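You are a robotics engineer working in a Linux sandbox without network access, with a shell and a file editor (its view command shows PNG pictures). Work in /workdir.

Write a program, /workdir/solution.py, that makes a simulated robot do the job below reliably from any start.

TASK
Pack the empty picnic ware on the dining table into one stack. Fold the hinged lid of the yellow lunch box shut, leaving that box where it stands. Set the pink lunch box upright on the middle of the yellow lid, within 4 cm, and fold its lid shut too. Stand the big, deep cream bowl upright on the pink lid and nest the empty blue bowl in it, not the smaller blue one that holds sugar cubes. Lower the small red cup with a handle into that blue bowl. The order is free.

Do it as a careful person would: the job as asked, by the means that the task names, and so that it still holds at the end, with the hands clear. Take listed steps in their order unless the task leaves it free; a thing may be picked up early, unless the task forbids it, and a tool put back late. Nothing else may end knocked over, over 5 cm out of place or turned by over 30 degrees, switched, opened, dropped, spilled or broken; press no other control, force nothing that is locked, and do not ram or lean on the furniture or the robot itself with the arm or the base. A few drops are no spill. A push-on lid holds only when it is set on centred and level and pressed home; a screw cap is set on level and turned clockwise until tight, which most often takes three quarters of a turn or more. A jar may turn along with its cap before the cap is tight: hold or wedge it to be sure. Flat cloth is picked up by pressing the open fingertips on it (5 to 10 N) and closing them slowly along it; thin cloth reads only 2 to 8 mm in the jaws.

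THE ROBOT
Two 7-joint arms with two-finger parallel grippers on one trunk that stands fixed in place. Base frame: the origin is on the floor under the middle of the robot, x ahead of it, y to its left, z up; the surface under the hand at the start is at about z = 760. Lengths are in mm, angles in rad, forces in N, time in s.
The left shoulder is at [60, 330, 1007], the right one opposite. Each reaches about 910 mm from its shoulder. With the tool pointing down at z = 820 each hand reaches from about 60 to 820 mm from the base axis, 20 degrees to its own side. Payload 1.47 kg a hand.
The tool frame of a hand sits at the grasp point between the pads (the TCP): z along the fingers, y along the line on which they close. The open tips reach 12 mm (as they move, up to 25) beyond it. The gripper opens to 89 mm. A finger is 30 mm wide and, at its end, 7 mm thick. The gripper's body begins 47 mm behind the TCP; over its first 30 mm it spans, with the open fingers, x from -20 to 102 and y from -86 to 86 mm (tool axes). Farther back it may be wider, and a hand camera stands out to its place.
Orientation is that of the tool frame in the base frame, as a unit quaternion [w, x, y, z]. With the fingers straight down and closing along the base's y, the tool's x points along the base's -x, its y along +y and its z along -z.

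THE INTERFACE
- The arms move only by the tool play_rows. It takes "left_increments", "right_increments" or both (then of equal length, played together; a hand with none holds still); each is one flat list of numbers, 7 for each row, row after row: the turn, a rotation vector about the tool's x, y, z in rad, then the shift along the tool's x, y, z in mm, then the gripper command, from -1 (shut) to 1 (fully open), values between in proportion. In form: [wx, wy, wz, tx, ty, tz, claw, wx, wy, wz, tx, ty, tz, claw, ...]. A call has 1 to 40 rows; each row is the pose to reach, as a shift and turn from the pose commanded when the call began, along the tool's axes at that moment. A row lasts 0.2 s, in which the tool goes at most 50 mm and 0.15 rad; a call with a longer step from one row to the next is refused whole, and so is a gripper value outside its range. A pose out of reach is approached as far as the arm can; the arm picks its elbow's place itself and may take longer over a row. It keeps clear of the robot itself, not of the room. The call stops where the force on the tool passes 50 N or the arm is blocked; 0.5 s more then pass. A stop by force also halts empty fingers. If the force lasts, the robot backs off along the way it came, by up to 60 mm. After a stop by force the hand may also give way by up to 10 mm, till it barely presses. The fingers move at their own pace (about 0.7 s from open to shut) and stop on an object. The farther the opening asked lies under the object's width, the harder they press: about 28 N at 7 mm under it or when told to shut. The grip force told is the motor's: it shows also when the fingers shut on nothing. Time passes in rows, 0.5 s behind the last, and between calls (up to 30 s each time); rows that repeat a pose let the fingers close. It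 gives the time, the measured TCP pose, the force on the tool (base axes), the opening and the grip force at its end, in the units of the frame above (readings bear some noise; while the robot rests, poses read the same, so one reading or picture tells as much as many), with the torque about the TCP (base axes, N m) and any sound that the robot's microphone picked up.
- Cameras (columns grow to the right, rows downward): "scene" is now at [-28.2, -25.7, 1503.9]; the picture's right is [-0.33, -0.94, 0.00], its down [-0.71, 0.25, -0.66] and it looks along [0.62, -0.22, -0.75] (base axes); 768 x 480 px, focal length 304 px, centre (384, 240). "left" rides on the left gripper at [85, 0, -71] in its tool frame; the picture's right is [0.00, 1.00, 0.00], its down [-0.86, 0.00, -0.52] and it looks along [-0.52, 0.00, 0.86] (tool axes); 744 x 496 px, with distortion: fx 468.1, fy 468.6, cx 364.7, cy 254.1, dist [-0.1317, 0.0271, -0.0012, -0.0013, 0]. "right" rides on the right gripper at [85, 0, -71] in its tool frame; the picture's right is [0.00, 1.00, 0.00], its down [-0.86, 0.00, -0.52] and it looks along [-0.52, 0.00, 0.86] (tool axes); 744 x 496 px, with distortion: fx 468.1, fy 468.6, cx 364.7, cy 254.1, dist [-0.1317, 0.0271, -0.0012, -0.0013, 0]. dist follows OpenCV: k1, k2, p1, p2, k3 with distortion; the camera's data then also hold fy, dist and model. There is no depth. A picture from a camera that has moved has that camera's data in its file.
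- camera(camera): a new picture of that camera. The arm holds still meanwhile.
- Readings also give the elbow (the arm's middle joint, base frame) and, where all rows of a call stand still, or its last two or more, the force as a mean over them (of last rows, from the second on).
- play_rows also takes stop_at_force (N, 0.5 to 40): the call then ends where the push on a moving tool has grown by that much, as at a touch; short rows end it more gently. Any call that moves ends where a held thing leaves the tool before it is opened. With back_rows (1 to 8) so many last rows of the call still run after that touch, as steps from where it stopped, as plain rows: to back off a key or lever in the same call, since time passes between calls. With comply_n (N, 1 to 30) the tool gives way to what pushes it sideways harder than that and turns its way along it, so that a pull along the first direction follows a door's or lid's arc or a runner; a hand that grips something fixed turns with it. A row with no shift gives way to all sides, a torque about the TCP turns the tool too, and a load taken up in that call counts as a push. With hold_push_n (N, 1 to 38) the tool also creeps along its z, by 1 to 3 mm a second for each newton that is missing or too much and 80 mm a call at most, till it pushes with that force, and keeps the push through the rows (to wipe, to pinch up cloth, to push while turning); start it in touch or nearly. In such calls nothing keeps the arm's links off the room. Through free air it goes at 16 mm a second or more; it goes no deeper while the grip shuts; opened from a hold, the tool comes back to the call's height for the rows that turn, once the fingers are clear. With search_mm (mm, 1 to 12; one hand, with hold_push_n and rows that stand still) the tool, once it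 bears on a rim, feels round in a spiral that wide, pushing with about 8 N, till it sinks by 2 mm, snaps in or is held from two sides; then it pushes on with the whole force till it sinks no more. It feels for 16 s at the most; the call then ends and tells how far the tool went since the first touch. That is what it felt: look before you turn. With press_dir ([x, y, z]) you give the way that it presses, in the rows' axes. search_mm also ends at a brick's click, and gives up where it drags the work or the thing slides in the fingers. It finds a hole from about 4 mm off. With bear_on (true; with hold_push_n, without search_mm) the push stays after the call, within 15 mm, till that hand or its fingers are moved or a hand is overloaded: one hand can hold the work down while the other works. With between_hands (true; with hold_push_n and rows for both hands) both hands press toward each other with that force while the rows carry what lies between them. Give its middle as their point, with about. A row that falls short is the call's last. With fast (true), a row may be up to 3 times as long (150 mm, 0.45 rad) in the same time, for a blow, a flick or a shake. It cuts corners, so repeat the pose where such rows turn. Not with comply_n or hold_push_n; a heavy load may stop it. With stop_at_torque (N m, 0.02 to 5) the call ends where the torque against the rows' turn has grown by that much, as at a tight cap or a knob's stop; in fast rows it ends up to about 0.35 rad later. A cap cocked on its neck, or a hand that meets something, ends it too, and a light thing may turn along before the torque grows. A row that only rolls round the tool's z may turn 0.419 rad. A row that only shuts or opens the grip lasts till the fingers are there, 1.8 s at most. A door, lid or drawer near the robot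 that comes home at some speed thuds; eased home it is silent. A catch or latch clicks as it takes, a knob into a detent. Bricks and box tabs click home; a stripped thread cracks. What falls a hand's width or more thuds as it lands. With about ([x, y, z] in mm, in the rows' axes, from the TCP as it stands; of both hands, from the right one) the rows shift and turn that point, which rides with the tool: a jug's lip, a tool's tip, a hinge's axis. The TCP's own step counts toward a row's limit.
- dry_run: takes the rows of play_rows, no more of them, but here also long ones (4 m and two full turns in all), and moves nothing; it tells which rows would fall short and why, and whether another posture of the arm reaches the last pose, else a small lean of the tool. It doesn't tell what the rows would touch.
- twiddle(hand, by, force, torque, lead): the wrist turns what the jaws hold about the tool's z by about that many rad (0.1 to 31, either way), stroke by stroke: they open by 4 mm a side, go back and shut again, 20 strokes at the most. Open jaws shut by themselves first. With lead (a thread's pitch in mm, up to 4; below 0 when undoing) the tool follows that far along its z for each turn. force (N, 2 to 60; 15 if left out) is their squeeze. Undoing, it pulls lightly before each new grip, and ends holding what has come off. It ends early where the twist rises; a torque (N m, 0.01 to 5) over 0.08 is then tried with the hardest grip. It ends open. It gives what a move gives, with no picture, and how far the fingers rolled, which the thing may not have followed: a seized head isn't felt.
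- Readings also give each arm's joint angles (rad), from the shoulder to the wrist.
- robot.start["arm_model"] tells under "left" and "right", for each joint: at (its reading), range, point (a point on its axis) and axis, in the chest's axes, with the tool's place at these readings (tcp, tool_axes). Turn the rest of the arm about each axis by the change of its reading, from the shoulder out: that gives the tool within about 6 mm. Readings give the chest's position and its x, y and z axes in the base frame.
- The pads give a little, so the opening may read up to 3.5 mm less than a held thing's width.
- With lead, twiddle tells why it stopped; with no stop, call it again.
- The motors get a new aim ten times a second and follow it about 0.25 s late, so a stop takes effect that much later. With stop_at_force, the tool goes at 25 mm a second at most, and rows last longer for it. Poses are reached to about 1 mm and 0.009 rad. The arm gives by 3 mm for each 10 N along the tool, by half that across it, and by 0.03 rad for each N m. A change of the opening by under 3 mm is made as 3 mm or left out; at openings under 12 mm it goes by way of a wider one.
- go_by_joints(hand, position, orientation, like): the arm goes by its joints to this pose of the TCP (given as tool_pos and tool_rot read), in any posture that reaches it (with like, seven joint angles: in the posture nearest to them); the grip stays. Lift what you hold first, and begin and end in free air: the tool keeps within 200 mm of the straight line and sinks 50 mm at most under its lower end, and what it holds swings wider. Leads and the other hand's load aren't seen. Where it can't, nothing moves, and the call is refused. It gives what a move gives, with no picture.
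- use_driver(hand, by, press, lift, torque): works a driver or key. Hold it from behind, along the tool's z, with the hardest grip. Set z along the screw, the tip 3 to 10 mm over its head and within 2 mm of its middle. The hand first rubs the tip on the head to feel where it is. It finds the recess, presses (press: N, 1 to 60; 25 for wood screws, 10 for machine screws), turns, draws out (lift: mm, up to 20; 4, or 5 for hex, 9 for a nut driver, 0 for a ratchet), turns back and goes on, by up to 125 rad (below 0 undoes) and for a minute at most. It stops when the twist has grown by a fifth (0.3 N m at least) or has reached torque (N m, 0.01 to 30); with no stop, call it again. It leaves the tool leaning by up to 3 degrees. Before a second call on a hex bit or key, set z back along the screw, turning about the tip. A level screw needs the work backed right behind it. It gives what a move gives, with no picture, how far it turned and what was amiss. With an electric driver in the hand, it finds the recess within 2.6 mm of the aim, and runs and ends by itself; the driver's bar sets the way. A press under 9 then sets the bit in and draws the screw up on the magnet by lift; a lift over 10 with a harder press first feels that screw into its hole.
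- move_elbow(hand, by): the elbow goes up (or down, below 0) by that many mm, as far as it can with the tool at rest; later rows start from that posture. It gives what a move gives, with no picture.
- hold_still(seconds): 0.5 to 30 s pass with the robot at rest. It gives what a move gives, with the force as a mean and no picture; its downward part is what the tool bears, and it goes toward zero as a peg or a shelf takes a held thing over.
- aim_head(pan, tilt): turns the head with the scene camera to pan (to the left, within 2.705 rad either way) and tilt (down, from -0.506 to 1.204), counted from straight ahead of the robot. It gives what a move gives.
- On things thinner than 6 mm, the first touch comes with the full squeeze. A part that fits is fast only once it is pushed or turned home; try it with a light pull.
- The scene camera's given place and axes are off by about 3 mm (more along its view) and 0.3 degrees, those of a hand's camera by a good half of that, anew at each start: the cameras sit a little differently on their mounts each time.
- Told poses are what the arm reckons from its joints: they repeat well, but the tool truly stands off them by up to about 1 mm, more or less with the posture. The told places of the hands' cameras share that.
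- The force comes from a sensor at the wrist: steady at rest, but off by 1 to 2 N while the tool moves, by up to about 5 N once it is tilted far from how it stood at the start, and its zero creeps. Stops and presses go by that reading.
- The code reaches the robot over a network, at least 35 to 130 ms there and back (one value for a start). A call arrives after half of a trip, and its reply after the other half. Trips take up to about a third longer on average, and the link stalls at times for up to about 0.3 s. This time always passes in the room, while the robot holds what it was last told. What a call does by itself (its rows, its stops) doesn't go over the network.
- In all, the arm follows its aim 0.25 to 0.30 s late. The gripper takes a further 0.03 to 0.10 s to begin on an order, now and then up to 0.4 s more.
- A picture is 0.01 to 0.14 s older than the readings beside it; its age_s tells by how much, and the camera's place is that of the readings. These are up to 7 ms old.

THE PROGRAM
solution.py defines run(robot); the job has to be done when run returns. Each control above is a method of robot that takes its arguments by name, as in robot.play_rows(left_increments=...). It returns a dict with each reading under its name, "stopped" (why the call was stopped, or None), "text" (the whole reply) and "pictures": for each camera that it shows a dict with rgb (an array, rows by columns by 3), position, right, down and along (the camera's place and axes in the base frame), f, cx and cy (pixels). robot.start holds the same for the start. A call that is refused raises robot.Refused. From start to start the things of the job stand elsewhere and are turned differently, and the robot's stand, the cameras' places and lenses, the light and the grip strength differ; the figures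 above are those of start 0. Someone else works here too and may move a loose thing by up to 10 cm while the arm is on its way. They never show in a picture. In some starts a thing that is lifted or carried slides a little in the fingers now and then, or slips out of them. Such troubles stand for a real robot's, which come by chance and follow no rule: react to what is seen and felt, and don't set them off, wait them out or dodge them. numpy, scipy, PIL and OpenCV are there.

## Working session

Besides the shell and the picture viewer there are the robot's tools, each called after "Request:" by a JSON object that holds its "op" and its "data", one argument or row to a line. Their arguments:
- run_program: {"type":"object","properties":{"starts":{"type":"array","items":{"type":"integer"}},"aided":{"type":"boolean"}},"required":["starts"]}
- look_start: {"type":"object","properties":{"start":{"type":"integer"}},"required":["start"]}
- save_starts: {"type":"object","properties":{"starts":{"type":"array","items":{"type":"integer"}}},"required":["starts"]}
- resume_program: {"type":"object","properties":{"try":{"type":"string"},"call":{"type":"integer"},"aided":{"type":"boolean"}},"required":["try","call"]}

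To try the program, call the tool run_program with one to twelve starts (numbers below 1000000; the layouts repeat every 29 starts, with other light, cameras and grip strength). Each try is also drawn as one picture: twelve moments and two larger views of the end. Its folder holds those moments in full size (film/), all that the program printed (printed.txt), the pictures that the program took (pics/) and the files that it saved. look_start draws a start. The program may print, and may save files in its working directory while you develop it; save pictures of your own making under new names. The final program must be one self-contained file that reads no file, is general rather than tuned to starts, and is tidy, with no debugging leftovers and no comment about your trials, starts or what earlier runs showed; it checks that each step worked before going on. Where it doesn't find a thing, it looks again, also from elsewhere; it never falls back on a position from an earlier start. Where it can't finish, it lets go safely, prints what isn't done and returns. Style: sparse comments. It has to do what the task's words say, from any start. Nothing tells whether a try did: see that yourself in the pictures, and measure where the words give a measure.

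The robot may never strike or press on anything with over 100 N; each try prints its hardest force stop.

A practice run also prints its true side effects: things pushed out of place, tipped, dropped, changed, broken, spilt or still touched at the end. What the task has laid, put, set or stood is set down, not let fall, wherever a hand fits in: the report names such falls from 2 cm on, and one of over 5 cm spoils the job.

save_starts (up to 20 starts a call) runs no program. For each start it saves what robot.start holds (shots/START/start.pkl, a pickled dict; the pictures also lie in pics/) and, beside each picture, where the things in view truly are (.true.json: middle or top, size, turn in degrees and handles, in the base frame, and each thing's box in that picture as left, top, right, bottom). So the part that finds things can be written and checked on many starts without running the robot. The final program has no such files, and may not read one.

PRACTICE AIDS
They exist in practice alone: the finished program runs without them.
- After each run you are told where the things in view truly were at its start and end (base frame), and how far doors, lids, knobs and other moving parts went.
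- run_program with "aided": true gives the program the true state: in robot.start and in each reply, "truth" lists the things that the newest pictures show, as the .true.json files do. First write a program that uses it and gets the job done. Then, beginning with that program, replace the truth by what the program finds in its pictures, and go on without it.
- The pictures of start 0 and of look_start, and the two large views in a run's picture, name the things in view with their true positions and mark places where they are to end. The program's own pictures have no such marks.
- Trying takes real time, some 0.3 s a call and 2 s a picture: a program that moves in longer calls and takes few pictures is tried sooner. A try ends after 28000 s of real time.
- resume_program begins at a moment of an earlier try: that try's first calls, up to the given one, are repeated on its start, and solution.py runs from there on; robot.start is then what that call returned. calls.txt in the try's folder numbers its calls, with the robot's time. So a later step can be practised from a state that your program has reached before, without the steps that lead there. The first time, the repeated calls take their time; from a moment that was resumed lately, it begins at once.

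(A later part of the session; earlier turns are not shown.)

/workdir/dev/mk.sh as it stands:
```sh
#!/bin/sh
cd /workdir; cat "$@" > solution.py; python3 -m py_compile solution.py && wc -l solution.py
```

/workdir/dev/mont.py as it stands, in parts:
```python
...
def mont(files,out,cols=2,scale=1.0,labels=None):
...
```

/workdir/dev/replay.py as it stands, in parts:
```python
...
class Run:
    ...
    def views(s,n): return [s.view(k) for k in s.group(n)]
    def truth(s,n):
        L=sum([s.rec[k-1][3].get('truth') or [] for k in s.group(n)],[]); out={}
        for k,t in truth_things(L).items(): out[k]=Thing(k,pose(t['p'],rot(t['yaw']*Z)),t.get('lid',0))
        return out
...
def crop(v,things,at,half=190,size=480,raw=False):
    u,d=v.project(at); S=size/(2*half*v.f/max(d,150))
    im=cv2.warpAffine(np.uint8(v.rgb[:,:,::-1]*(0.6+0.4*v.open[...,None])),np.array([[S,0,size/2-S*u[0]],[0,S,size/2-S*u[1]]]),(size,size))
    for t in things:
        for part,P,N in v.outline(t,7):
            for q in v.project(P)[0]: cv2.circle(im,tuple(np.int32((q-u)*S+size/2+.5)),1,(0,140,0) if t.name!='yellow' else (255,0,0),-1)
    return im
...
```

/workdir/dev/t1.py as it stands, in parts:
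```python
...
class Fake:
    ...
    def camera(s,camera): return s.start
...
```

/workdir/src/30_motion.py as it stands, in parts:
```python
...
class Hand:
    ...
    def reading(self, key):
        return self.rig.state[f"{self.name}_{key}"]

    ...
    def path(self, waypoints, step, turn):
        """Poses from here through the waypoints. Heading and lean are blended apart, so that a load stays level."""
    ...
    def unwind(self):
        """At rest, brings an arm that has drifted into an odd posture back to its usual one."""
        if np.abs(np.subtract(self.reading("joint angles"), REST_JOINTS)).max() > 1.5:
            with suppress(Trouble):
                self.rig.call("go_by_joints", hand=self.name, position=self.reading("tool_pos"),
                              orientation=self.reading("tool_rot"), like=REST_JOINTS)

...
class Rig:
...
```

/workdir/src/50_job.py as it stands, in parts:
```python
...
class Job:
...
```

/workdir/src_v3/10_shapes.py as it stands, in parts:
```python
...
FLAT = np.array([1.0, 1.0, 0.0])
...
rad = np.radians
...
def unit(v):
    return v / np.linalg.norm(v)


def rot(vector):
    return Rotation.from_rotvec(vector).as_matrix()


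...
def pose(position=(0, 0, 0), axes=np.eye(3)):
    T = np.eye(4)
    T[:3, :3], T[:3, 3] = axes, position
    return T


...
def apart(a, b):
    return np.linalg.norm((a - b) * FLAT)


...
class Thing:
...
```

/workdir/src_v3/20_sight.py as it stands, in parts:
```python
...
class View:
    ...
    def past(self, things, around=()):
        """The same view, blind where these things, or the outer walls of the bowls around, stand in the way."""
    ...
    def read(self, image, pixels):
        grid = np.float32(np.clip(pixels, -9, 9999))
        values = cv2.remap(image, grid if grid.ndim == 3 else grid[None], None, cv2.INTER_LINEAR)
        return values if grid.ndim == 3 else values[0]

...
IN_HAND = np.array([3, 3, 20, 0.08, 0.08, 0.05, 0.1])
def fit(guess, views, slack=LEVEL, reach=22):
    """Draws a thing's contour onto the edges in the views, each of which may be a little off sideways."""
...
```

```bash
cd /workdir && grep -B6 -A6 "cream None" runs/022_start64/log.txt | cut -c1-150; cat > dev/t11.py <<'E'
import sys; sys.path.insert(0,'dev')
from replay import *
import re
ims=[]
for d in sorted(sum([glob.glob(f'runs/{a}') for a in sys.argv[1:]],[])):
    R=Run(d); L=open(d+'/log.txt').read(); out=d[5:]
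    cr=re.findall(r'see #\d+ cream\[(\S+) (\S+) 94\d\]',L)
    if not cr: continue
    cream=Thing('cream',pose([float(cr[0][0]),float(cr[0][1]),908]))
    for n in map(int,re.findall(r'held #(\d+) blue\[\S+ \S+ 1\d\d\d',L)):
        T=R.truth(n); V=R.views(n)
        t=[t for t in R.rec[n-1][3]['truth'] if t['name']=='soup bowl'][0]
        h=[h for h in R.rig.hands if h.gap<10 and np.abs(h.T-h.rest).max()>20][0]
        o=unit((h.T[:3,3]-t['centre'])*FLAT); A=rot(rad(t['tilt'])*np.cross(o,Z))
        blue=fit(Thing('blue',pose(np.array(t['centre'])-30*A[:,2],A)),V,IN_HAND,12)
        W=[v.past([blue]) for v in V]; f=fit(cream,W,reach=12)
        tc=[t for t in R.rec[n-1][3]['truth'] if t['name']=='mixing bowl']
        out+=f' | #{n} d{apart(blue.at,cream.at):.0f} m{f.match*100:.0f} e{apart(f.at,np.array(tc[0]["centre"])) if tc else -1:.1f}/{apart(cream.at,np.array(tc[0]["centre"])) if tc else -1:.1f}'
    if len(ims)<8: ims+=[crop(v,[f],cream.middle+60*Z,size=360) for v in W]
    print(out)
mont(ims,'view/a.png',4,1)
E
python3 dev/t11.py '022_*'
```

```text
   #90 t172 r n5 [510 86 855] F[-0.5, 0.0, -2.7] g4.0   +1.7s rel[0 -2 2] t2
 held #92 blue[580 106 821] t2 m90 T[579 105 820] t2 
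   #93 t176 r n18 [419 -26 1106] F[-0.2, 0.4, -2.7] g4.0   +6.4s rel[1 -1 2] t7
 held #95 blue[485 -6 1066] t7 m82 T[485 -7 1064] t7 
   #96 t179 r n10 [322 -172 1107] F[0.3, 0.3, -2.8] g4.0   +9.5s rel[1 -1 3] t14
 held #98 blue[383 -152 1059] t14 m80 T[383 -154 1056] t14 
 see #98 cream None T[387 -151 944] t0
   #99 t181 r n1 [323 -172 1105] F[-0.2, 0.2, -2.9] g4.0   +11.0s rel[0 -2 2] t14
   #100 t187 r n33 [323 -171 999] F[-0.5, 0.2, -1.7] g4.0 stop=3.5 stopped in row 29 (right hand): TOUCH +17.4s rel[0 0 1] t12
   #101 t188 r n1 [323 -172 999] F[1.3, 0.1, 0.8] g15.5  
   #102 t190 r n7 [318 -173 1039] F[0.1, -0.1, 0.1] g16.1  
   #103 t192 r n4 [311 -175 1082] F[0.3, 0.3, -0.5] g16.1  
   #104 t199 r n33 [310 -500 1191] F[-0.3, 0.1, -1.3] g16.1  
022_start62 | #103 d152 m89 e1.9/1.0 | #106 d10 m46 e1.8/1.0
022_start64 | #95 d172 m85 e1.4/1.0 | #98 d11 m28 e1.7/1.0
022_start70 | #97 d150 m57 e1.3/2.2 | #100 d9 m23 e0.6/2.2
022_start71 | #101 d149 m80 e1.4/1.0 | #104 d13 m45 e1.2/1.0
022_start72 | #99 d136 m82 e3.5/3.0 | #102 d7 m52 e2.6/3.0
022_start73 | #101 d151 m78 e1.7/4.5 | #104 d7 m34 e0.2/4.5
022_start74 | #96 d143 m49 e5.3/1.4 | #99 d10 m17 e4.0/1.4
022_start75 | #97 d127 m83 e0.6/1.4 | #100 d9 m64 e1.7/1.4
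```

View /workdir/view/a.png

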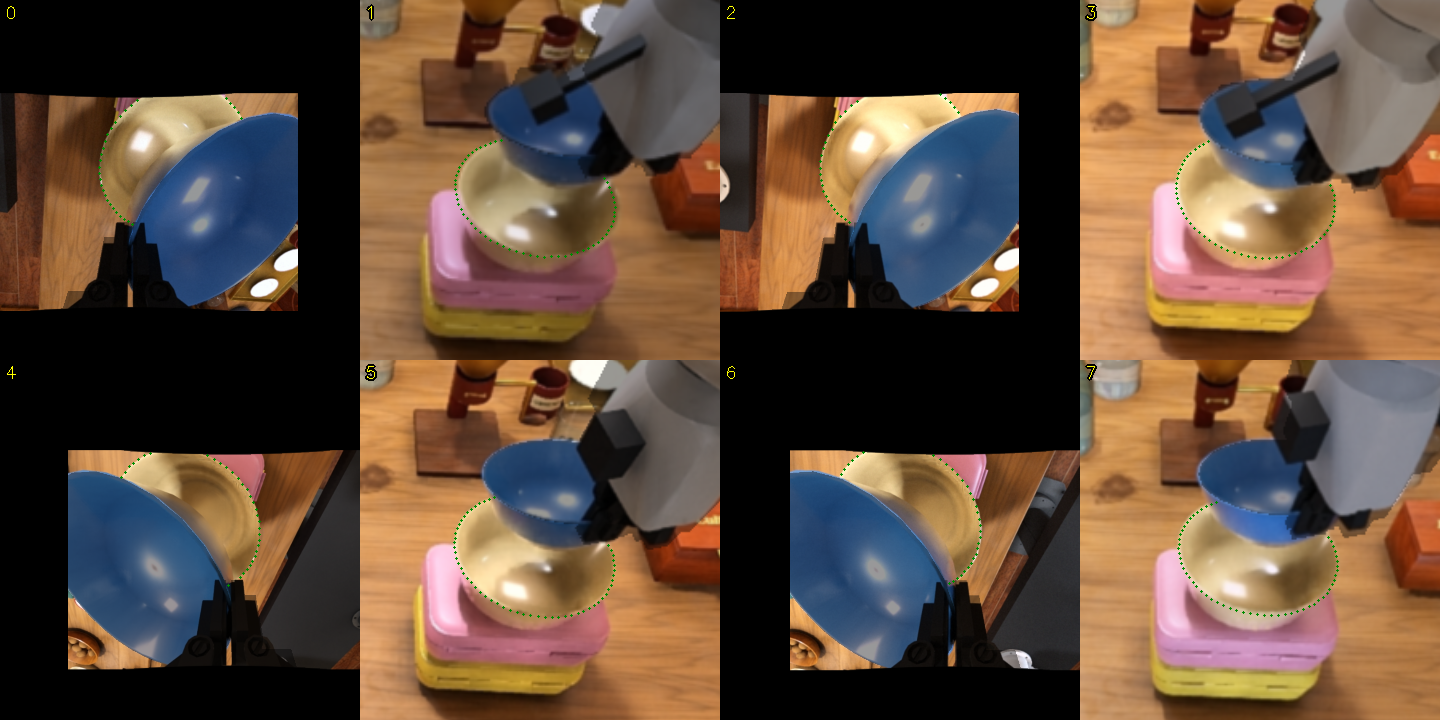

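```bash
cd /workdir && wc -l solution.py && sed -n 44,50p runs/020_start64/calls.txt
```

```text
1406 solution.py
44 85.3 s camera
45 85.5 s camera
46 90.0 s play_rows
47 93.4 s play_rows
48 93.5 s camera
49 93.7 s camera
50 93.9 s camera
```

Request:
{"op": "resume_program", "data": {
  "try": "020_start64",
  "call": 46,
  "aided": true
}}

```text
start 64: the program ran to its end; ended at 105 s after 4 calls; force stops 0; side effects: none; picture: runs/023_start64/film.png
truly, at the start (base frame, mm): lunch box lid middle [278.0, -150.0, 870.0], turned to 105.0 degrees (shut 0.0, open 105.0); lunch box middle [358.0, 217.0, 781.0], turned 29.0 degrees; second lunch box lid middle [304.0, 315.0, 870.0], turned to 105.0 degrees (shut 0.0, open 105.0); mixing bowl middle [598.0, -263.0, 795.0], turned -160.0 degrees; soup bowl middle [584.0, 101.0, 791.0], turned 176.0 degrees; coffee cup middle [621.0, 310.0, 788.0], turned 137.0 degrees; music box lid middle [568.0, -480.0, 840.0], turned to -0.0 degrees (shut 0.0, open 100.0); lunch box middle [390.0, -150.0, 781.0], turned 90.0 degrees
truly, at the end (base frame, mm): lunch box lid middle [392.0, -150.0, 827.0], turned to -0.0 degrees (shut 0.0, open 105.0); lunch box middle [392.0, -148.0, 856.0], turned 90.0 degrees; second lunch box lid middle [280.0, -149.0, 944.0], turned to 105.0 degrees (shut 0.0, open 105.0); mixing bowl middle [598.0, -263.0, 795.0], turned -160.0 degrees; soup bowl middle [584.0, 101.0, 791.0], turned 176.0 degrees; coffee cup middle [621.0, 310.0, 788.0], turned 137.0 degrees; nutcracker lever middle [580.0, 578.0, 939.0], turned to 0.0 degrees (shut 0.0, open 60.0); music box lid middle [568.0, -480.0, 840.0], turned to -0.0 degrees (shut 0.0, open 100.0)
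truly, parts that move: lunch box lid turns from 0 (shut) to 105 (open) degrees: 105 at the start, -0 to 105 on the way, -0 at the end; second lunch box lid turns from 0 (shut) to 105 (open) degrees: 105 at the start, 105 to 105 on the way, 105 at the end; music box lid turns from 0 (shut) to 100 (open) degrees: -0 at the start, -0 to -0 on the way, -0 at the end; nutcracker lever turns from 0 (shut) to 60 (open) degrees: 0 at the start, 0 to 0 on the way, 0 at the end; coffee mill crank turns from 0 (shut) to 360 (open) degrees: 0 at the start, 0 to 0 on the way, 0 at the end; music box crank turns from 0 (shut) to 360 (open) degrees: 0 at the start, 0 to 0 on the way, 0 at the end
CRASH  1049, in survey
    self.overview = [self.rig.look(camera) for camera in ("scene", "left", "right")]
                     ~~~~~~~~~~~~~^^^^^^^^
  File "solution.py", line 680, in look
    return self.view(camera, self.gains[camera])
                             ~~~~~~~~~~^^^^^^^^
KeyError: 'scene'
```

```bash
cd /workdir && cat runs/023_start64/log.txt | head -5 | cut -c1-330; cat > dev/res.py <<'E'

# ================= development: a resumed start has no pictures
_ri=Rig.__init__
def _rinit(self,robot):
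    pics={c:robot.camera(camera=c)['pictures'][c] for c in('scene','left','right')}
    robot.start['pictures']=pics; _ri(self,robot)
Rig.__init__=_rinit
E
dev/mk.sh src/*.py dev/trace.py dev/res.py
```

```text
   #2 t100 r n40 [290 -411 1158] F[0.4, 0.6, 0.1] g0.0  
   #3 t105 r n22 [310 -500 1190] F[-0.2, 0.5, -0.2] g0.0  
Traceback (most recent call last):
  File "solution.py", line 1404, in run
    try: _run(robot)
1413 solution.py
```

Request:
{"op": "resume_program", "data": {
  "try": "020_start64",
  "call": 46,
  "aided": true
}}

```text
start 64: the program ran to its end; ended at 459 s after 208 calls; force stops 0; side effects: none; picture: runs/024_start64/film.png
truly, at the start (base frame, mm): lunch box lid middle [278.0, -150.0, 870.0], turned to 105.0 degrees (shut 0.0, open 105.0); lunch box middle [358.0, 217.0, 781.0], turned 29.0 degrees; second lunch box lid middle [304.0, 315.0, 870.0], turned to 105.0 degrees (shut 0.0, open 105.0); mixing bowl middle [598.0, -263.0, 795.0], turned -160.0 degrees; soup bowl middle [584.0, 101.0, 791.0], turned 176.0 degrees; coffee cup middle [621.0, 310.0, 788.0], turned 137.0 degrees; music box lid middle [568.0, -480.0, 840.0], turned to -0.0 degrees (shut 0.0, open 100.0); lunch box middle [390.0, -150.0, 781.0], turned 90.0 degrees
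truly, at the end (base frame, mm): lunch box lid middle [392.0, -150.0, 827.0], turned to -0.0 degrees (shut 0.0, open 105.0); lunch box middle [392.0, -148.0, 856.0], turned 90.0 degrees; second lunch box lid middle [280.0, -149.0, 944.0], turned to 105.0 degrees (shut 0.0, open 105.0); mixing bowl middle [598.0, -263.0, 795.0], turned -160.0 degrees; soup bowl middle [584.0, 101.0, 791.0], turned 176.0 degrees; coffee cup middle [621.0, 310.0, 788.0], turned 137.0 degrees; nutcracker lever middle [580.0, 578.0, 939.0], turned to 0.0 degrees (shut 0.0, open 60.0); music box lid middle [568.0, -480.0, 840.0], turned to -0.0 degrees (shut 0.0, open 100.0)
truly, parts that move: lunch box lid turns from 0 (shut) to 105 (open) degrees: 105 at the start, -0 to 105 on the way, -0 at the end; second lunch box lid turns from 0 (shut) to 105 (open) degrees: 105 at the start, 105 to 105 on the way, 105 at the end; music box lid turns from 0 (shut) to 100 (open) degrees: -0 at the start, -0 to -0 on the way, -0 at the end; nutcracker lever turns from 0 (shut) to 60 (open) degrees: 0 at the start, 0 to 0 on the way, 0 at the end; coffee mill crank turns from 0 (shut) to 360 (open) degrees: 0 at the start, 0 to 0 on the way, 0 at the end; music box crank turns from 0 (shut) to 360 (open) degrees: 0 at the start, 0 to 0 on the way, 0 at the end; soda siphon stand gas button slides from 0 (shut) to 6 (open) mm: -0 at the start, -0 to -0 on the way, -0 at the end; soda stand head slides from 0 (shut) to 150 (open) mm: 0 at the start, 0 to 0 on the way, 0 at the end
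shut the yellow lid: yellow isn't where it seemed to be
shut the yellow lid: yellow is not to be seen
shut the yellow lid: yellow is not to be seen
shut the yellow lid: yellow is not to be seen
shut the yellow lid: yellow is not to be seen
shut the yellow lid: yellow is not to be seen
shut the yellow lid: yellow is not to be seen
shut the yellow lid: yellow is not to be seen
Not done: shut the yellow lid; set the pink box on the yellow one; shut the pink lid; stand the cream bowl on the pink lid; nest the blue bowl in the cream one; lower the cup into the blue bowl
```

```bash
cd /workdir && head -22 runs/024_start64/log.txt | cut -c1-260; head -8 runs/024_start64/calls.txt
```

```text
   #2 t100 r n40 [290 -411 1158] F[0.0, 0.8, -0.5] g0.0  
   #3 t106 r n22 [310 -501 1190] F[-0.1, 0.0, -0.1] g0.0  
 see #6 cup[620 309 787] t0 y136 m86 T[621 310 788] t0 y137
 see #6 blue[583 101 790] t0 m84 T[584 101 791] t0
 see #6 cream[597 -265 796] t0 m84 T[598 -263 795] t0
 see #6 pink None T[392 -148 856] y0 lid105 t0
 see #6 yellow[385 -149 795] t3 y1 lid0 m62 T[389 -150 782] y0 lid-0
   #7 t114 r n21 [428 -156 964] F[-0.5, 0.5, 0.1] g0.0  
 see #9 yellow[391 -150 781] t0 y-0 lid0 m53 T[389 -150 781] y0 lid-0 t0
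 near #9 yellow[391 -150 781] t0 y-0 lid0 m53 T[389 -150 781] y0 lid-0 t0 MOVED
   #10 t118 r n8 [440 -150 950] F[-0.2, 0.5, 0.3] g0.0  
 see #12 yellow[390 -150 781] t0 y-0 lid0 m55 T[389 -150 781] y0 lid-0 t0
>>> shut the yellow lid: yellow isn't where it seemed to be
   #13 t123 r n22 [310 -499 1192] F[0.0, 0.4, -0.1] g0.0  
 see #16 cup[621 309 787] t0 y136 m87 T[621 310 788] t0 y137
 see #16 blue[583 101 790] t0 m83 T[584 101 791] t0
 see #16 cream[598 -265 796] t0 m83 T[598 -263 795] t0
 see #16 pink None T[392 -148 856] y0 lid105 t0
 see #16 yellow None T[389 -150 782] y0 lid-0
   #17 t128 l n11 [470 260 1170] F[-0.5, 0.2, 0.0] g22.0  
 see #19 yellow None T[389 -150 782] y0 lid-0
   #20 t131 l n11 [310 500 1191] F[0.2, 0.0, -0.1] g22.0  
1 1.5 s aim_head
2 10.2 s play_rows
3 11.4 s play_rows
4 14.3 s play_rows
5 14.5 s camera
6 14.7 s camera
7 14.9 s camera
8 25.6 s play_rows
```

```bash
cd /workdir && cat > dev/x21.py <<'E'

def run(robot):
    job=Job(robot); h=job.hands[1]
    print(h.reading('joint angles'),h.reading('elbow')); h.unwind()
    print(h.reading('joint angles'),h.reading('elbow'),np.round(h.T-h.rest,2)[:3].tolist(),job.rig.state['text'][:300])
E
dev/mk.sh src/*.py dev/x21.py
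```

```text
1329 solution.py
```

Request:
{"op": "resume_program", "data": {
  "try": "020_start64",
  "call": 47
}}

```text
start 64: the program ran to its end; ended at 99 s after 1 calls; force stops 0; side effects: none; picture: runs/025_start64/film.png
truly, at the start (base frame, mm): lunch box lid middle [278.0, -150.0, 870.0], turned to 105.0 degrees (shut 0.0, open 105.0); lunch box middle [358.0, 217.0, 781.0], turned 29.0 degrees; second lunch box lid middle [304.0, 315.0, 870.0], turned to 105.0 degrees (shut 0.0, open 105.0); mixing bowl middle [598.0, -263.0, 795.0], turned -160.0 degrees; soup bowl middle [584.0, 101.0, 791.0], turned 176.0 degrees; coffee cup middle [621.0, 310.0, 788.0], turned 137.0 degrees; music box lid middle [568.0, -480.0, 840.0], turned to -0.0 degrees (shut 0.0, open 100.0); lunch box middle [390.0, -150.0, 781.0], turned 90.0 degrees
truly, at the end (base frame, mm): lunch box lid middle [392.0, -150.0, 827.0], turned to -0.0 degrees (shut 0.0, open 105.0); lunch box middle [392.0, -148.0, 856.0], turned 90.0 degrees; second lunch box lid middle [280.0, -149.0, 944.0], turned to 105.0 degrees (shut 0.0, open 105.0); mixing bowl middle [598.0, -263.0, 795.0], turned -160.0 degrees; soup bowl middle [584.0, 101.0, 791.0], turned 176.0 degrees; coffee cup middle [621.0, 310.0, 788.0], turned 137.0 degrees; nutcracker lever middle [580.0, 578.0, 939.0], turned to 0.0 degrees (shut 0.0, open 60.0); music box lid middle [568.0, -480.0, 840.0], turned to -0.0 degrees (shut 0.0, open 100.0)
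truly, parts that move: lunch box lid turns from 0 (shut) to 105 (open) degrees: 105 at the start, -0 to 105 on the way, -0 at the end; second lunch box lid turns from 0 (shut) to 105 (open) degrees: 105 at the start, 105 to 105 on the way, 105 at the end; music box lid turns from 0 (shut) to 100 (open) degrees: -0 at the start, -0 to -0 on the way, -0 at the end; nutcracker lever turns from 0 (shut) to 60 (open) degrees: 0 at the start, 0 to 0 on the way, 0 at the end
[2.046, -1.609, -0.033, 1.665, -0.958, 2.721, -3.06] [195.9, -591.1, 1048.2]
[-0.476, -0.482, -0.276, 1.864, 0.239, 1.796, 1.463] [-26.9, -301.0, 1290.1] [[-0.0, 0.0, -0.0, 1.3], [0.0, 0.0, -0.0, -0.4], [0.0, 0.0, -0.0, 0.3]] t: 99.3
left_tool_pos: [311.3, 499.1, 1190.0]
left_tool_rot: [0.159, 0.477, 0.86, -0.09]
left_ft_force: [0.0, 0.1, 0.1]
left_ft_torque: [0.0, 0.01, 0.01]
left_finger_gap: 22.0
left_finger_force: 0.1
left_joint angles: [-0.4, -0.492, -0.325, 1.868, 0.22, 1.789, 1.487]
left_elbow: [-33.9, 309.1, 1289.
```

```bash
cd /workdir && dev/mk.sh src/*.py dev/trace.py
```

```text
1406 solution.py
```

Request:
{"op": "run_program", "data": {
  "starts": [76,77,78,79,80,81,82,83,84,85,86,87],
  "aided": true
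}}

```text
start 76: the program ran to its end; ended at 251 s after 143 calls; force stops 0; side effects: none; picture: runs/026_start76/film.png
truly, at the start (base frame, mm): lunch box lid middle [328.0, -150.0, 870.0], turned to 105.0 degrees (shut 0.0, open 105.0); lunch box middle [375.0, 297.0, 781.0], turned -18.0 degrees; second lunch box lid middle [409.0, 404.0, 870.0], turned to 105.0 degrees (shut 0.0, open 105.0); mixing bowl middle [632.0, -238.0, 795.0], turned -19.0 degrees; soup bowl middle [622.0, 28.0, 791.0], turned -22.0 degrees; coffee cup middle [660.0, 216.0, 788.0], turned 67.0 degrees; lunch box middle [440.0, -150.0, 781.0], turned 90.0 degrees
truly, at the end (base frame, mm): lunch box lid middle [443.0, -150.0, 827.0], turned to -0.0 degrees (shut 0.0, open 105.0); lunch box middle [442.0, -150.0, 856.0], turned 90.0 degrees; second lunch box lid middle [445.0, -150.0, 901.0], turned to -0.0 degrees (shut 0.0, open 105.0); mixing bowl middle [443.0, -151.0, 944.0], turned -22.0 degrees; soup bowl middle [439.0, -148.0, 944.0], turned -21.0 degrees; coffee cup middle [446.0, -150.0, 947.0], turned -20.0 degrees; nutcracker lever middle [630.0, 579.0, 939.0], turned to 0.0 degrees (shut 0.0, open 60.0)
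truly, parts that move: lunch box lid turns from 0 (shut) to 105 (open) degrees: 105 at the start, -0 to 105 on the way, -0 at the end; second lunch box lid turns from 0 (shut) to 105 (open) degrees: 105 at the start, -0 to 105 on the way, -0 at the end; nutcracker lever turns from 0 (shut) to 60 (open) degrees: 0 at the start, 0 to 0 on the way, 0 at the end; music box lid turns from 0 (shut) to 100 (open) degrees: -0 at the start, -0 to -0 on the way, -0 at the end; coffee mill crank turns from 0 (shut) to 360 (open) degrees: 0 at the start, 0 to 0 on the way, 0 at the end; music box crank turns from 0 (shut) to 360 (open) degrees: 0 at the start, 0 to 0 on the way, 0 at the end; soda stand head slides from 0 (shut) to 150 (open) mm: 0 at the start, 0 to 0 on the way, 0 at the end; soda siphon stand gas button slides from 0 (shut) to 6 (open) mm: -0 at the start, -0 to -0 on the way, -0 at the end
Done.

start 77: the program ran to its end; ended at 232 s after 141 calls; force stops 0; side effects: none; picture: runs/026_start77/film.png
truly, at the start (base frame, mm): lunch box lid middle [328.0, -150.0, 870.0], turned to 105.0 degrees (shut 0.0, open 105.0); lunch box middle [353.0, 120.0, 781.0], turned 122.0 degrees; second lunch box lid middle [258.0, 61.0, 870.0], turned to 105.0 degrees (shut 0.0, open 105.0); mixing bowl middle [646.0, -229.0, 795.0], turned -91.0 degrees; soup bowl middle [715.0, 42.0, 791.0], turned -3.0 degrees; coffee cup middle [709.0, 199.0, 788.0], turned 173.0 degrees; lunch box middle [440.0, -150.0, 781.0], turned 90.0 degrees
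truly, at the end (base frame, mm): lunch box lid middle [443.0, -150.0, 827.0], turned to -0.0 degrees (shut 0.0, open 105.0); lunch box middle [439.0, -151.0, 856.0], turned 90.0 degrees; second lunch box lid middle [442.0, -151.0, 901.0], turned to -0.0 degrees (shut 0.0, open 105.0); mixing bowl middle [440.0, -152.0, 944.0], turned -87.0 degrees; soup bowl middle [436.0, -154.0, 944.0], turned 15.0 degrees; coffee cup middle [430.0, -151.0, 947.0], turned 160.0 degrees; nutcracker lever middle [630.0, 579.0, 939.0], turned to 0.0 degrees (shut 0.0, open 60.0)
truly, parts that move: lunch box lid turns from 0 (shut) to 105 (open) degrees: 105 at the start, -0 to 105 on the way, -0 at the end; second lunch box lid turns from 0 (shut) to 105 (open) degrees: 105 at the start, -0 to 105 on the way, -0 at the end; nutcracker lever turns from 0 (shut) to 60 (open) degrees: 0 at the start, 0 to 0 on the way, 0 at the end; music box lid turns from 0 (shut) to 100 (open) degrees: -0 at the start, -0 to -0 on the way, -0 at the end; coffee mill crank turns from 0 (shut) to 360 (open) degrees: 0 at the start, 0 to 0 on the way, 0 at the end; music box crank turns from 0 (shut) to 360 (open) degrees: 0 at the start, 0 to 0 on the way, 0 at the end; soda stand head slides from 0 (shut) to 150 (open) mm: 0 at the start, 0 to 0 on the way, 0 at the end; soda siphon stand gas button slides from 0 (shut) to 6 (open) mm: -0 at the start, -0 to -0 on the way, -0 at the end
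Done.

start 78: the program ran to its end; ended at 260 s after 150 calls; force stops 0; side effects: none; picture: runs/026_start78/film.png
truly, at the start (base frame, mm): lunch box lid middle [378.0, -200.0, 870.0], turned to 105.0 degrees (shut 0.0, open 105.0); lunch box middle [492.0, 203.0, 781.0], turned -163.0 degrees; second lunch box lid middle [524.0, 96.0, 870.0], turned to 105.0 degrees (shut 0.0, open 105.0); mixing bowl middle [689.0, -291.0, 795.0], turned 106.0 degrees; soup bowl middle [758.0, 9.0, 791.0], turned 97.0 degrees; coffee cup middle [710.0, 242.0, 788.0], turned -15.0 degrees; lunch box middle [490.0, -200.0, 781.0], turned 90.0 degrees
truly, at the end (base frame, mm): lunch box lid middle [493.0, -200.0, 827.0], turned to -0.0 degrees (shut 0.0, open 105.0); lunch box middle [494.0, -199.0, 856.0], turned 88.0 degrees; second lunch box lid middle [497.0, -199.0, 901.0], turned to -0.0 degrees (shut 0.0, open 105.0); mixing bowl middle [493.0, -201.0, 944.0], turned 103.0 degrees; soup bowl middle [490.0, -202.0, 944.0], turned 101.0 degrees; coffee cup middle [497.0, -206.0, 947.0], turned -41.0 degrees; nutcracker lever middle [680.0, 529.0, 939.0], turned to 0.0 degrees (shut 0.0, open 60.0)
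truly, parts that move: lunch box lid turns from 0 (shut) to 105 (open) degrees: 105 at the start, -0 to 105 on the way, -0 at the end; second lunch box lid turns from 0 (shut) to 105 (open) degrees: 105 at the start, -0 to 105 on the way, -0 at the end; nutcracker lever turns from 0 (shut) to 60 (open) degrees: 0 at the start, 0 to 0 on the way, 0 at the end; music box lid turns from 0 (shut) to 100 (open) degrees: -0 at the start, -0 to -0 on the way, -0 at the end; coffee mill crank turns from 0 (shut) to 360 (open) degrees: 0 at the start, 0 to 0 on the way, 0 at the end; music box crank turns from 0 (shut) to 360 (open) degrees: 0 at the start, 0 to 0 on the way, 0 at the end; soda stand head slides from 0 (shut) to 150 (open) mm: 0 at the start, 0 to 0 on the way, 0 at the end
lower the cup into the blue bowl: cup isn't where it seemed to be
Done.

start 79: the program ran to its end; ended at 229 s after 141 calls; force stops 0; side effects: none; picture: runs/026_start79/film.png
truly, at the start (base frame, mm): lunch box lid middle [278.0, -100.0, 870.0], turned to 105.0 degrees (shut 0.0, open 105.0); lunch box middle [373.0, 269.0, 781.0], turned 89.0 degrees; second lunch box lid middle [261.0, 271.0, 870.0], turned to 105.0 degrees (shut 0.0, open 105.0); mixing bowl middle [579.0, -232.0, 795.0], turned -170.0 degrees; soup bowl middle [647.0, 116.0, 791.0], turned 60.0 degrees; coffee cup middle [515.0, 315.0, 788.0], turned -127.0 degrees; lunch box middle [390.0, -100.0, 781.0], turned 90.0 degrees
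truly, at the end (base frame, mm): lunch box lid middle [393.0, -100.0, 827.0], turned to -0.0 degrees (shut 0.0, open 105.0); lunch box middle [391.0, -105.0, 856.0], turned 90.0 degrees; second lunch box lid middle [393.0, -105.0, 901.0], turned to -0.0 degrees (shut 0.0, open 105.0); mixing bowl middle [393.0, -110.0, 944.0], turned -132.0 degrees; soup bowl middle [389.0, -108.0, 944.0], turned 23.0 degrees; coffee cup middle [381.0, -110.0, 947.0], turned -179.0 degrees; nutcracker lever middle [580.0, 628.0, 939.0], turned to 0.0 degrees (shut 0.0, open 60.0); music box lid middle [568.0, -430.0, 840.0], turned to -0.0 degrees (shut 0.0, open 100.0)
truly, parts that move: lunch box lid turns from 0 (shut) to 105 (open) degrees: 105 at the start, -0 to 105 on the way, -0 at the end; second lunch box lid turns from 0 (shut) to 105 (open) degrees: 105 at the start, -0 to 105 on the way, -0 at the end; nutcracker lever turns from 0 (shut) to 60 (open) degrees: 0 at the start, 0 to 0 on the way, 0 at the end; music box lid turns from 0 (shut) to 100 (open) degrees: -0 at the start, -0 to -0 on the way, -0 at the end; coffee mill crank turns from 0 (shut) to 360 (open) degrees: 0 at the start, 0 to 0 on the way, 0 at the end; music box crank turns from 0 (shut) to 360 (open) degrees: 0 at the start, 0 to 0 on the way, 0 at the end; soda stand head slides from 0 (shut) to 150 (open) mm: 0 at the start, 0 to 0 on the way, 0 at the end; soda siphon stand gas button slides from 0 (shut) to 6 (open) mm: -0 at the start, -0 to -0 on the way, -0 at the end
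Done.

start 80: the program ran to its end; ended at 237 s after 142 calls; force stops 0; side effects: none; picture: runs/026_start80/film.png
truly, at the start (base frame, mm): lunch box lid middle [328.0, -150.0, 870.0], turned to 105.0 degrees (shut 0.0, open 105.0); lunch box middle [350.0, 316.0, 781.0], turned 107.0 degrees; second lunch box lid middle [243.0, 284.0, 870.0], turned to 105.0 degrees (shut 0.0, open 105.0); mixing bowl middle [628.0, -209.0, 795.0], turned 174.0 degrees; soup bowl middle [727.0, 40.0, 791.0], turned -79.0 degrees; coffee cup middle [697.0, 243.0, 788.0], turned -32.0 degrees
truly, at the end (base frame, mm): lunch box lid middle [443.0, -150.0, 827.0], turned to -0.0 degrees (shut 0.0, open 105.0); lunch box middle [440.0, -149.0, 856.0], turned 90.0 degrees; second lunch box lid middle [442.0, -149.0, 901.0], turned to -0.0 degrees (shut 0.0, open 105.0); mixing bowl middle [440.0, -149.0, 944.0], turned 153.0 degrees; soup bowl middle [437.0, -151.0, 944.0], turned -56.0 degrees; coffee cup middle [442.0, -158.0, 947.0], turned -59.0 degrees; nutcracker lever middle [630.0, 578.0, 939.0], turned to 0.0 degrees (shut 0.0, open 60.0)
truly, parts that move: lunch box lid turns from 0 (shut) to 105 (open) degrees: 105 at the start, -0 to 105 on the way, -0 at the end; second lunch box lid turns from 0 (shut) to 105 (open) degrees: 105 at the start, -0 to 105 on the way, -0 at the end; nutcracker lever turns from 0 (shut) to 60 (open) degrees: 0 at the start, 0 to 0 on the way, 0 at the end; music box lid turns from 0 (shut) to 100 (open) degrees: -0 at the start, -0 to -0 on the way, -0 at the end; coffee mill crank turns from 0 (shut) to 360 (open) degrees: 0 at the start, 0 to 0 on the way, 0 at the end; music box crank turns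 from 0 (shut) to 360 (open) degrees: 0 at the start, 0 to 0 on the way, 0 at the end; soda stand head slides from 0 (shut) to 150 (open) mm: 0 at the start, 0 to 0 on the way, 0 at the end; soda siphon stand gas button slides from 0 (shut) to 6 (open) mm: -0 at the start, -0 to -0 on the way, -0 at the end
Done.

start 81: the program ran to its end; ended at 240 s after 140 calls; force stops 0; side effects: none; picture: runs/026_start81/film.png
truly, at the start (base frame, mm): lunch box lid middle [278.0, -150.0, 870.0], turned to 105.0 degrees (shut 0.0, open 105.0); lunch box middle [344.0, 98.0, 781.0], turned 88.0 degrees; second lunch box lid middle [232.0, 102.0, 870.0], turned to 105.0 degrees (shut 0.0, open 105.0); mixing bowl middle [572.0, -199.0, 795.0], turned -5.0 degrees; soup bowl middle [575.0, 59.0, 791.0], turned 32.0 degrees; coffee cup middle [795.0, 373.0, 788.0], turned 15.0 degrees
truly, at the end (base frame, mm): lunch box lid middle [392.0, -150.0, 827.0], turned to -0.0 degrees (shut 0.0, open 105.0); lunch box middle [391.0, -145.0, 856.0], turned 91.0 degrees; second lunch box lid middle [394.0, -145.0, 901.0], turned to -0.0 degrees (shut 0.0, open 105.0); mixing bowl middle [391.0, -148.0, 944.0], turned 18.0 degrees; soup bowl middle [389.0, -151.0, 944.0], turned 63.0 degrees; coffee cup middle [395.0, -156.0, 947.0], turned -40.0 degrees; nutcracker lever middle [580.0, 578.0, 939.0], turned to 0.0 degrees (shut 0.0, open 60.0); music box lid middle [568.0, -480.0, 840.0], turned to -0.0 degrees (shut 0.0, open 100.0)
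truly, parts that move: lunch box lid turns from 0 (shut) to 105 (open) degrees: 105 at the start, -0 to 105 on the way, -0 at the end; second lunch box lid turns from 0 (shut) to 105 (open) degrees: 105 at the start, -0 to 105 on the way, -0 at the end; nutcracker lever turns from 0 (shut) to 60 (open) degrees: 0 at the start, 0 to 0 on the way, 0 at the end; music box lid turns from 0 (shut) to 100 (open) degrees: -0 at the start, -0 to -0 on the way, -0 at the end; coffee mill crank turns from 0 (shut) to 360 (open) degrees: 0 at the start, 0 to 0 on the way, 0 at the end; music box crank turns from 0 (shut) to 360 (open) degrees: 0 at the start, 0 to 0 on the way, 0 at the end; soda stand head slides from 0 (shut) to 150 (open) mm: 0 at the start, 0 to 0 on the way, 0 at the end; soda siphon stand gas button slides from 0 (shut) to 6 (open) mm: -0 at the start, -0 to -0 on the way, -0 at the end
Done.

start 82: the program ran to its end; ended at 233 s after 141 calls; force stops 0; side effects: none; picture: runs/026_start82/film.png
truly, at the start (base frame, mm): lunch box lid middle [328.0, -150.0, 870.0], turned to 105.0 degrees (shut 0.0, open 105.0); lunch box middle [326.0, 102.0, 781.0], turned 77.0 degrees; second lunch box lid middle [217.0, 128.0, 870.0], turned to 105.0 degrees (shut 0.0, open 105.0); mixing bowl middle [641.0, -230.0, 795.0], turned -121.0 degrees; soup bowl middle [646.0, 100.0, 791.0], turned -55.0 degrees; coffee cup middle [771.0, 354.0, 788.0], turned 7.0 degrees
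truly, at the end (base frame, mm): lunch box lid middle [443.0, -150.0, 827.0], turned to -0.0 degrees (shut 0.0, open 105.0); lunch box middle [441.0, -152.0, 856.0], turned 90.0 degrees; second lunch box lid middle [444.0, -152.0, 901.0], turned to -0.0 degrees (shut 0.0, open 105.0); mixing bowl middle [437.0, -154.0, 944.0], turned -124.0 degrees; soup bowl middle [433.0, -157.0, 944.0], turned -45.0 degrees; coffee cup middle [440.0, -161.0, 947.0], turned -40.0 degrees; nutcracker lever middle [630.0, 579.0, 939.0], turned to 0.0 degrees (shut 0.0, open 60.0)
truly, parts that move: lunch box lid turns from 0 (shut) to 105 (open) degrees: 105 at the start, -0 to 105 on the way, -0 at the end; second lunch box lid turns from 0 (shut) to 105 (open) degrees: 105 at the start, -0 to 105 on the way, -0 at the end; nutcracker lever turns from 0 (shut) to 60 (open) degrees: 0 at the start, 0 to 0 on the way, 0 at the end; music box lid turns from 0 (shut) to 100 (open) degrees: -0 at the start, -0 to -0 on the way, -0 at the end; coffee mill crank turns from 0 (shut) to 360 (open) degrees: 0 at the start, 0 to 0 on the way, 0 at the end; music box crank turns from 0 (shut) to 360 (open) degrees: 0 at the start, 0 to 0 on the way, 0 at the end; soda stand head slides from 0 (shut) to 150 (open) mm: 0 at the start, 0 to 0 on the way, 0 at the end
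Done.

start 83: the program ran to its end; ended at 233 s after 142 calls; force stops 0; side effects: none; picture: runs/026_start83/film.png
truly, at the start (base frame, mm): lunch box lid middle [278.0, -150.0, 870.0], turned to 105.0 degrees (shut 0.0, open 105.0); lunch box middle [298.0, 217.0, 781.0], turned 73.0 degrees; second lunch box lid middle [191.0, 249.0, 870.0], turned to 105.0 degrees (shut 0.0, open 105.0); mixing bowl middle [578.0, -244.0, 795.0], turned -163.0 degrees; soup bowl middle [628.0, 80.0, 791.0], turned -23.0 degrees; coffee cup middle [472.0, 331.0, 788.0], turned 169.0 degrees
truly, at the end (base frame, mm): lunch box lid middle [393.0, -149.0, 827.0], turned to -0.0 degrees (shut 0.0, open 105.0); lunch box middle [388.0, -147.0, 856.0], turned 91.0 degrees; second lunch box lid middle [391.0, -147.0, 901.0], turned to -0.0 degrees (shut 0.0, open 105.0); mixing bowl middle [385.0, -149.0, 944.0], turned -124.0 degrees; soup bowl middle [382.0, -150.0, 944.0], turned -23.0 degrees; coffee cup middle [376.0, -149.0, 947.0], turned 163.0 degrees; nutcracker lever middle [580.0, 578.0, 939.0], turned to 0.0 degrees (shut 0.0, open 60.0); music box lid middle [568.0, -480.0, 840.0], turned to -0.0 degrees (shut 0.0, open 100.0)
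truly, parts that move: lunch box lid turns from 0 (shut) to 105 (open) degrees: 105 at the start, -0 to 105 on the way, -0 at the end; second lunch box lid turns from 0 (shut) to 105 (open) degrees: 105 at the start, -0 to 105 on the way, -0 at the end; nutcracker lever turns from 0 (shut) to 60 (open) degrees: 0 at the start, 0 to 0 on the way, 0 at the end; music box lid turns from 0 (shut) to 100 (open) degrees: -0 at the start, -0 to -0 on the way, -0 at the end; coffee mill crank turns from 0 (shut) to 360 (open) degrees: 0 at the start, 0 to 0 on the way, 0 at the end; music box crank turns from 0 (shut) to 360 (open) degrees: 0 at the start, 0 to 0 on the way, 0 at the end; soda stand head slides from 0 (shut) to 150 (open) mm: 0 at the start, 0 to 0 on the way, 0 at the end; soda siphon stand gas button slides from 0 (shut) to 6 (open) mm: -0 at the start, -0 to -0 on the way, -0 at the end
Done.

start 84: the program ran to its end; ended at 284 s after 172 calls; force stops 0; side effects: none; picture: runs/026_start84/film.png
truly, at the start (base frame, mm): lunch box lid middle [328.0, -200.0, 870.0], turned to 105.0 degrees (shut 0.0, open 105.0); lunch box middle [399.0, 95.0, 781.0], turned 85.0 degrees; second lunch box lid middle [288.0, 105.0, 870.0], turned to 105.0 degrees (shut 0.0, open 105.0); mixing bowl middle [658.0, -209.0, 795.0], turned -7.0 degrees; soup bowl middle [711.0, 37.0, 791.0], turned -1.0 degrees; coffee cup middle [698.0, 183.0, 788.0], turned 40.0 degrees; lunch box middle [440.0, -200.0, 781.0], turned 90.0 degrees
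truly, at the end (base frame, mm): lunch box lid middle [444.0, -199.0, 827.0], turned to -0.0 degrees (shut 0.0, open 105.0); lunch box middle [442.0, -200.0, 856.0], turned 90.0 degrees; second lunch box lid middle [444.0, -200.0, 901.0], turned to -0.0 degrees (shut 0.0, open 105.0); mixing bowl middle [443.0, -199.0, 944.0], turned -24.0 degrees; soup bowl middle [439.0, -199.0, 944.0], turned 1.0 degrees; coffee cup middle [451.0, -201.0, 947.0], turned -23.0 degrees; nutcracker lever middle [630.0, 529.0, 939.0], turned to 0.0 degrees (shut 0.0, open 60.0)
truly, parts that move: lunch box lid turns from 0 (shut) to 105 (open) degrees: 105 at the start, -0 to 105 on the way, -0 at the end; second lunch box lid turns from 0 (shut) to 105 (open) degrees: 105 at the start, -0 to 105 on the way, -0 at the end; nutcracker lever turns from 0 (shut) to 60 (open) degrees: 0 at the start, 0 to 0 on the way, 0 at the end; music box lid turns from 0 (shut) to 100 (open) degrees: -0 at the start, -0 to -0 on the way, -0 at the end; coffee mill crank turns from 0 (shut) to 360 (open) degrees: 0 at the start, 0 to 0 on the way, 0 at the end; music box crank turns from 0 (shut) to 360 (open) degrees: 0 at the start, 0 to 0 on the way, 0 at the end; soda stand head slides from 0 (shut) to 150 (open) mm: 0 at the start, 0 to 0 on the way, 0 at the end; soda siphon stand gas button slides from 0 (shut) to 6 (open) mm: -0 at the start, -0 to -0 on the way, -0 at the end
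Done.

start 85: the program ran to its end; ended at 236 s after 143 calls; force stops 0; side effects: none; picture: runs/026_start85/film.png
truly, at the start (base frame, mm): lunch box lid middle [328.0, -150.0, 870.0], turned to 105.0 degrees (shut 0.0, open 105.0); lunch box middle [338.0, 142.0, 781.0], turned -140.0 degrees; second lunch box lid middle [410.0, 56.0, 870.0], turned to 105.0 degrees (shut 0.0, open 105.0); mixing bowl middle [655.0, -150.0, 795.0], turned 77.0 degrees; soup bowl middle [653.0, 65.0, 791.0], turned 74.0 degrees; coffee cup middle [602.0, 260.0, 788.0], turned 23.0 degrees; lunch box middle [440.0, -150.0, 781.0], turned 90.0 degrees
truly, at the end (base frame, mm): lunch box lid middle [443.0, -150.0, 827.0], turned to -0.0 degrees (shut 0.0, open 105.0); lunch box middle [438.0, -147.0, 856.0], turned 90.0 degrees; second lunch box lid middle [441.0, -147.0, 901.0], turned to -0.0 degrees (shut 0.0, open 105.0); mixing bowl middle [440.0, -148.0, 944.0], turned 55.0 degrees; soup bowl middle [437.0, -148.0, 944.0], turned 97.0 degrees; coffee cup middle [444.0, -150.0, 947.0], turned -20.0 degrees; nutcracker lever middle [630.0, 578.0, 939.0], turned to 0.0 degrees (shut 0.0, open 60.0)
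truly, parts that move: lunch box lid turns from 0 (shut) to 105 (open) degrees: 105 at the start, -0 to 105 on the way, -0 at the end; second lunch box lid turns from 0 (shut) to 105 (open) degrees: 105 at the start, -0 to 105 on the way, -0 at the end; nutcracker lever turns from 0 (shut) to 60 (open) degrees: 0 at the start, 0 to 0 on the way, 0 at the end; music box lid turns from 0 (shut) to 100 (open) degrees: -0 at the start, -0 to -0 on the way, -0 at the end; coffee mill crank turns from 0 (shut) to 360 (open) degrees: 0 at the start, 0 to 0 on the way, 0 at the end; music box crank turns from 0 (shut) to 360 (open) degrees: 0 at the start, 0 to 0 on the way, 0 at the end; soda stand head slides from 0 (shut) to 150 (open) mm: 0 at the start, 0 to 0 on the way, 0 at the end
Done.

start 86: the program ran to its end; ended at 237 s after 141 calls; force stops 0; side effects: none; picture: runs/026_start86/film.png
truly, at the start (base frame, mm): lunch box lid middle [328.0, -200.0, 870.0], turned to 105.0 degrees (shut 0.0, open 105.0); lunch box middle [378.0, 258.0, 781.0], turned -14.0 degrees; second lunch box lid middle [404.0, 367.0, 870.0], turned to 105.0 degrees (shut 0.0, open 105.0); mixing bowl middle [628.0, -291.0, 795.0], turned 79.0 degrees; soup bowl middle [638.0, 14.0, 791.0], turned 129.0 degrees; coffee cup middle [833.0, 283.0, 788.0], turned 179.0 degrees
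truly, at the end (base frame, mm): lunch box lid middle [443.0, -200.0, 827.0], turned to -0.0 degrees (shut 0.0, open 105.0); lunch box middle [439.0, -200.0, 856.0], turned 91.0 degrees; second lunch box lid middle [441.0, -200.0, 901.0], turned to -0.0 degrees (shut 0.0, open 105.0); mixing bowl middle [435.0, -203.0, 944.0], turned 58.0 degrees; soup bowl middle [433.0, -203.0, 944.0], turned 148.0 degrees; coffee cup middle [426.0, -199.0, 947.0], turned 144.0 degrees; nutcracker lever middle [630.0, 528.0, 939.0], turned to 0.0 degrees (shut 0.0, open 60.0)
truly, parts that move: lunch box lid turns from 0 (shut) to 105 (open) degrees: 105 at the start, -0 to 105 on the way, -0 at the end; second lunch box lid turns from 0 (shut) to 105 (open) degrees: 105 at the start, -0 to 105 on the way, -0 at the end; nutcracker lever turns from 0 (shut) to 60 (open) degrees: 0 at the start, 0 to 0 on the way, 0 at the end; coffee mill crank turns from 0 (shut) to 360 (open) degrees: 0 at the start, 0 to 0 on the way, 0 at the end; music box lid turns from 0 (shut) to 100 (open) degrees: -0 at the start, -0 to -0 on the way, -0 at the end; music box crank turns from 0 (shut) to 360 (open) degrees: 0 at the start, 0 to 0 on the way, 0 at the end; metronome weight slides from 0 (shut) to 90 (open) mm: 45 at the start, 45 to 45 on the way, 45 at the end; soda stand head slides from 0 (shut) to 150 (open) mm: 0 at the start, 0 to 0 on the way, 0 at the end
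Done.

start 87: the program ran to its end; ended at 245 s after 152 calls; force stops 0; side effects: none; picture: runs/026_start87/film.png
truly, at the start (base frame, mm): lunch box lid middle [378.0, -200.0, 870.0], turned to 105.0 degrees (shut 0.0, open 105.0); lunch box middle [396.0, 32.0, 781.0], turned -176.0 degrees; second lunch box lid middle [404.0, -76.0, 872.0], turned to 102.5 degrees (shut 0.0, open 105.0); mixing bowl middle [696.0, -302.0, 795.0], turned 3.0 degrees; soup bowl middle [699.0, 16.0, 791.0], turned -53.0 degrees; coffee cup middle [753.0, 194.0, 788.0], turned 63.0 degrees; lunch box middle [490.0, -200.0, 781.0], turned 90.0 degrees
truly, at the end (base frame, mm): lunch box lid middle [493.0, -200.0, 827.0], turned to -0.0 degrees (shut 0.0, open 105.0); lunch box middle [489.0, -198.0, 856.0], turned 89.0 degrees; second lunch box lid middle [492.0, -198.0, 901.0], turned to -0.0 degrees (shut 0.0, open 105.0); mixing bowl middle [486.0, -199.0, 944.0], turned -17.0 degrees; soup bowl middle [482.0, -200.0, 944.0], turned -42.0 degrees; coffee cup middle [490.0, -201.0, 947.0], turned -20.0 degrees; nutcracker lever middle [680.0, 529.0, 939.0], turned to 0.0 degrees (shut 0.0, open 60.0)
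truly, parts that move: lunch box lid turns from 0 (shut) to 105 (open) degrees: 105 at the start, -0 to 105 on the way, -0 at the end; second lunch box lid turns from 0 (shut) to 105 (open) degrees: 102.5 at the start, -0 to 105 on the way, -0 at the end; nutcracker lever turns from 0 (shut) to 60 (open) degrees: 0 at the start, 0 to 0 on the way, 0 at the end; music box lid turns from 0 (shut) to 100 (open) degrees: -0 at the start, -0 to -0 on the way, -0 at the end; coffee mill crank turns from 0 (shut) to 360 (open) degrees: 0 at the start, 0 to 0 on the way, 0 at the end; music box crank turns from 0 (shut) to 360 (open) degrees: 0 at the start, 0 to 0 on the way, 0 at the end; metronome weight slides from 0 (shut) to 90 (open) mm: 45 at the start, 45 to 45 on the way, 45 at the end; soda stand head slides from 0 (shut) to 150 (open) mm: 0 at the start, 0 to 0 on the way, 0 at the end
Done.
```

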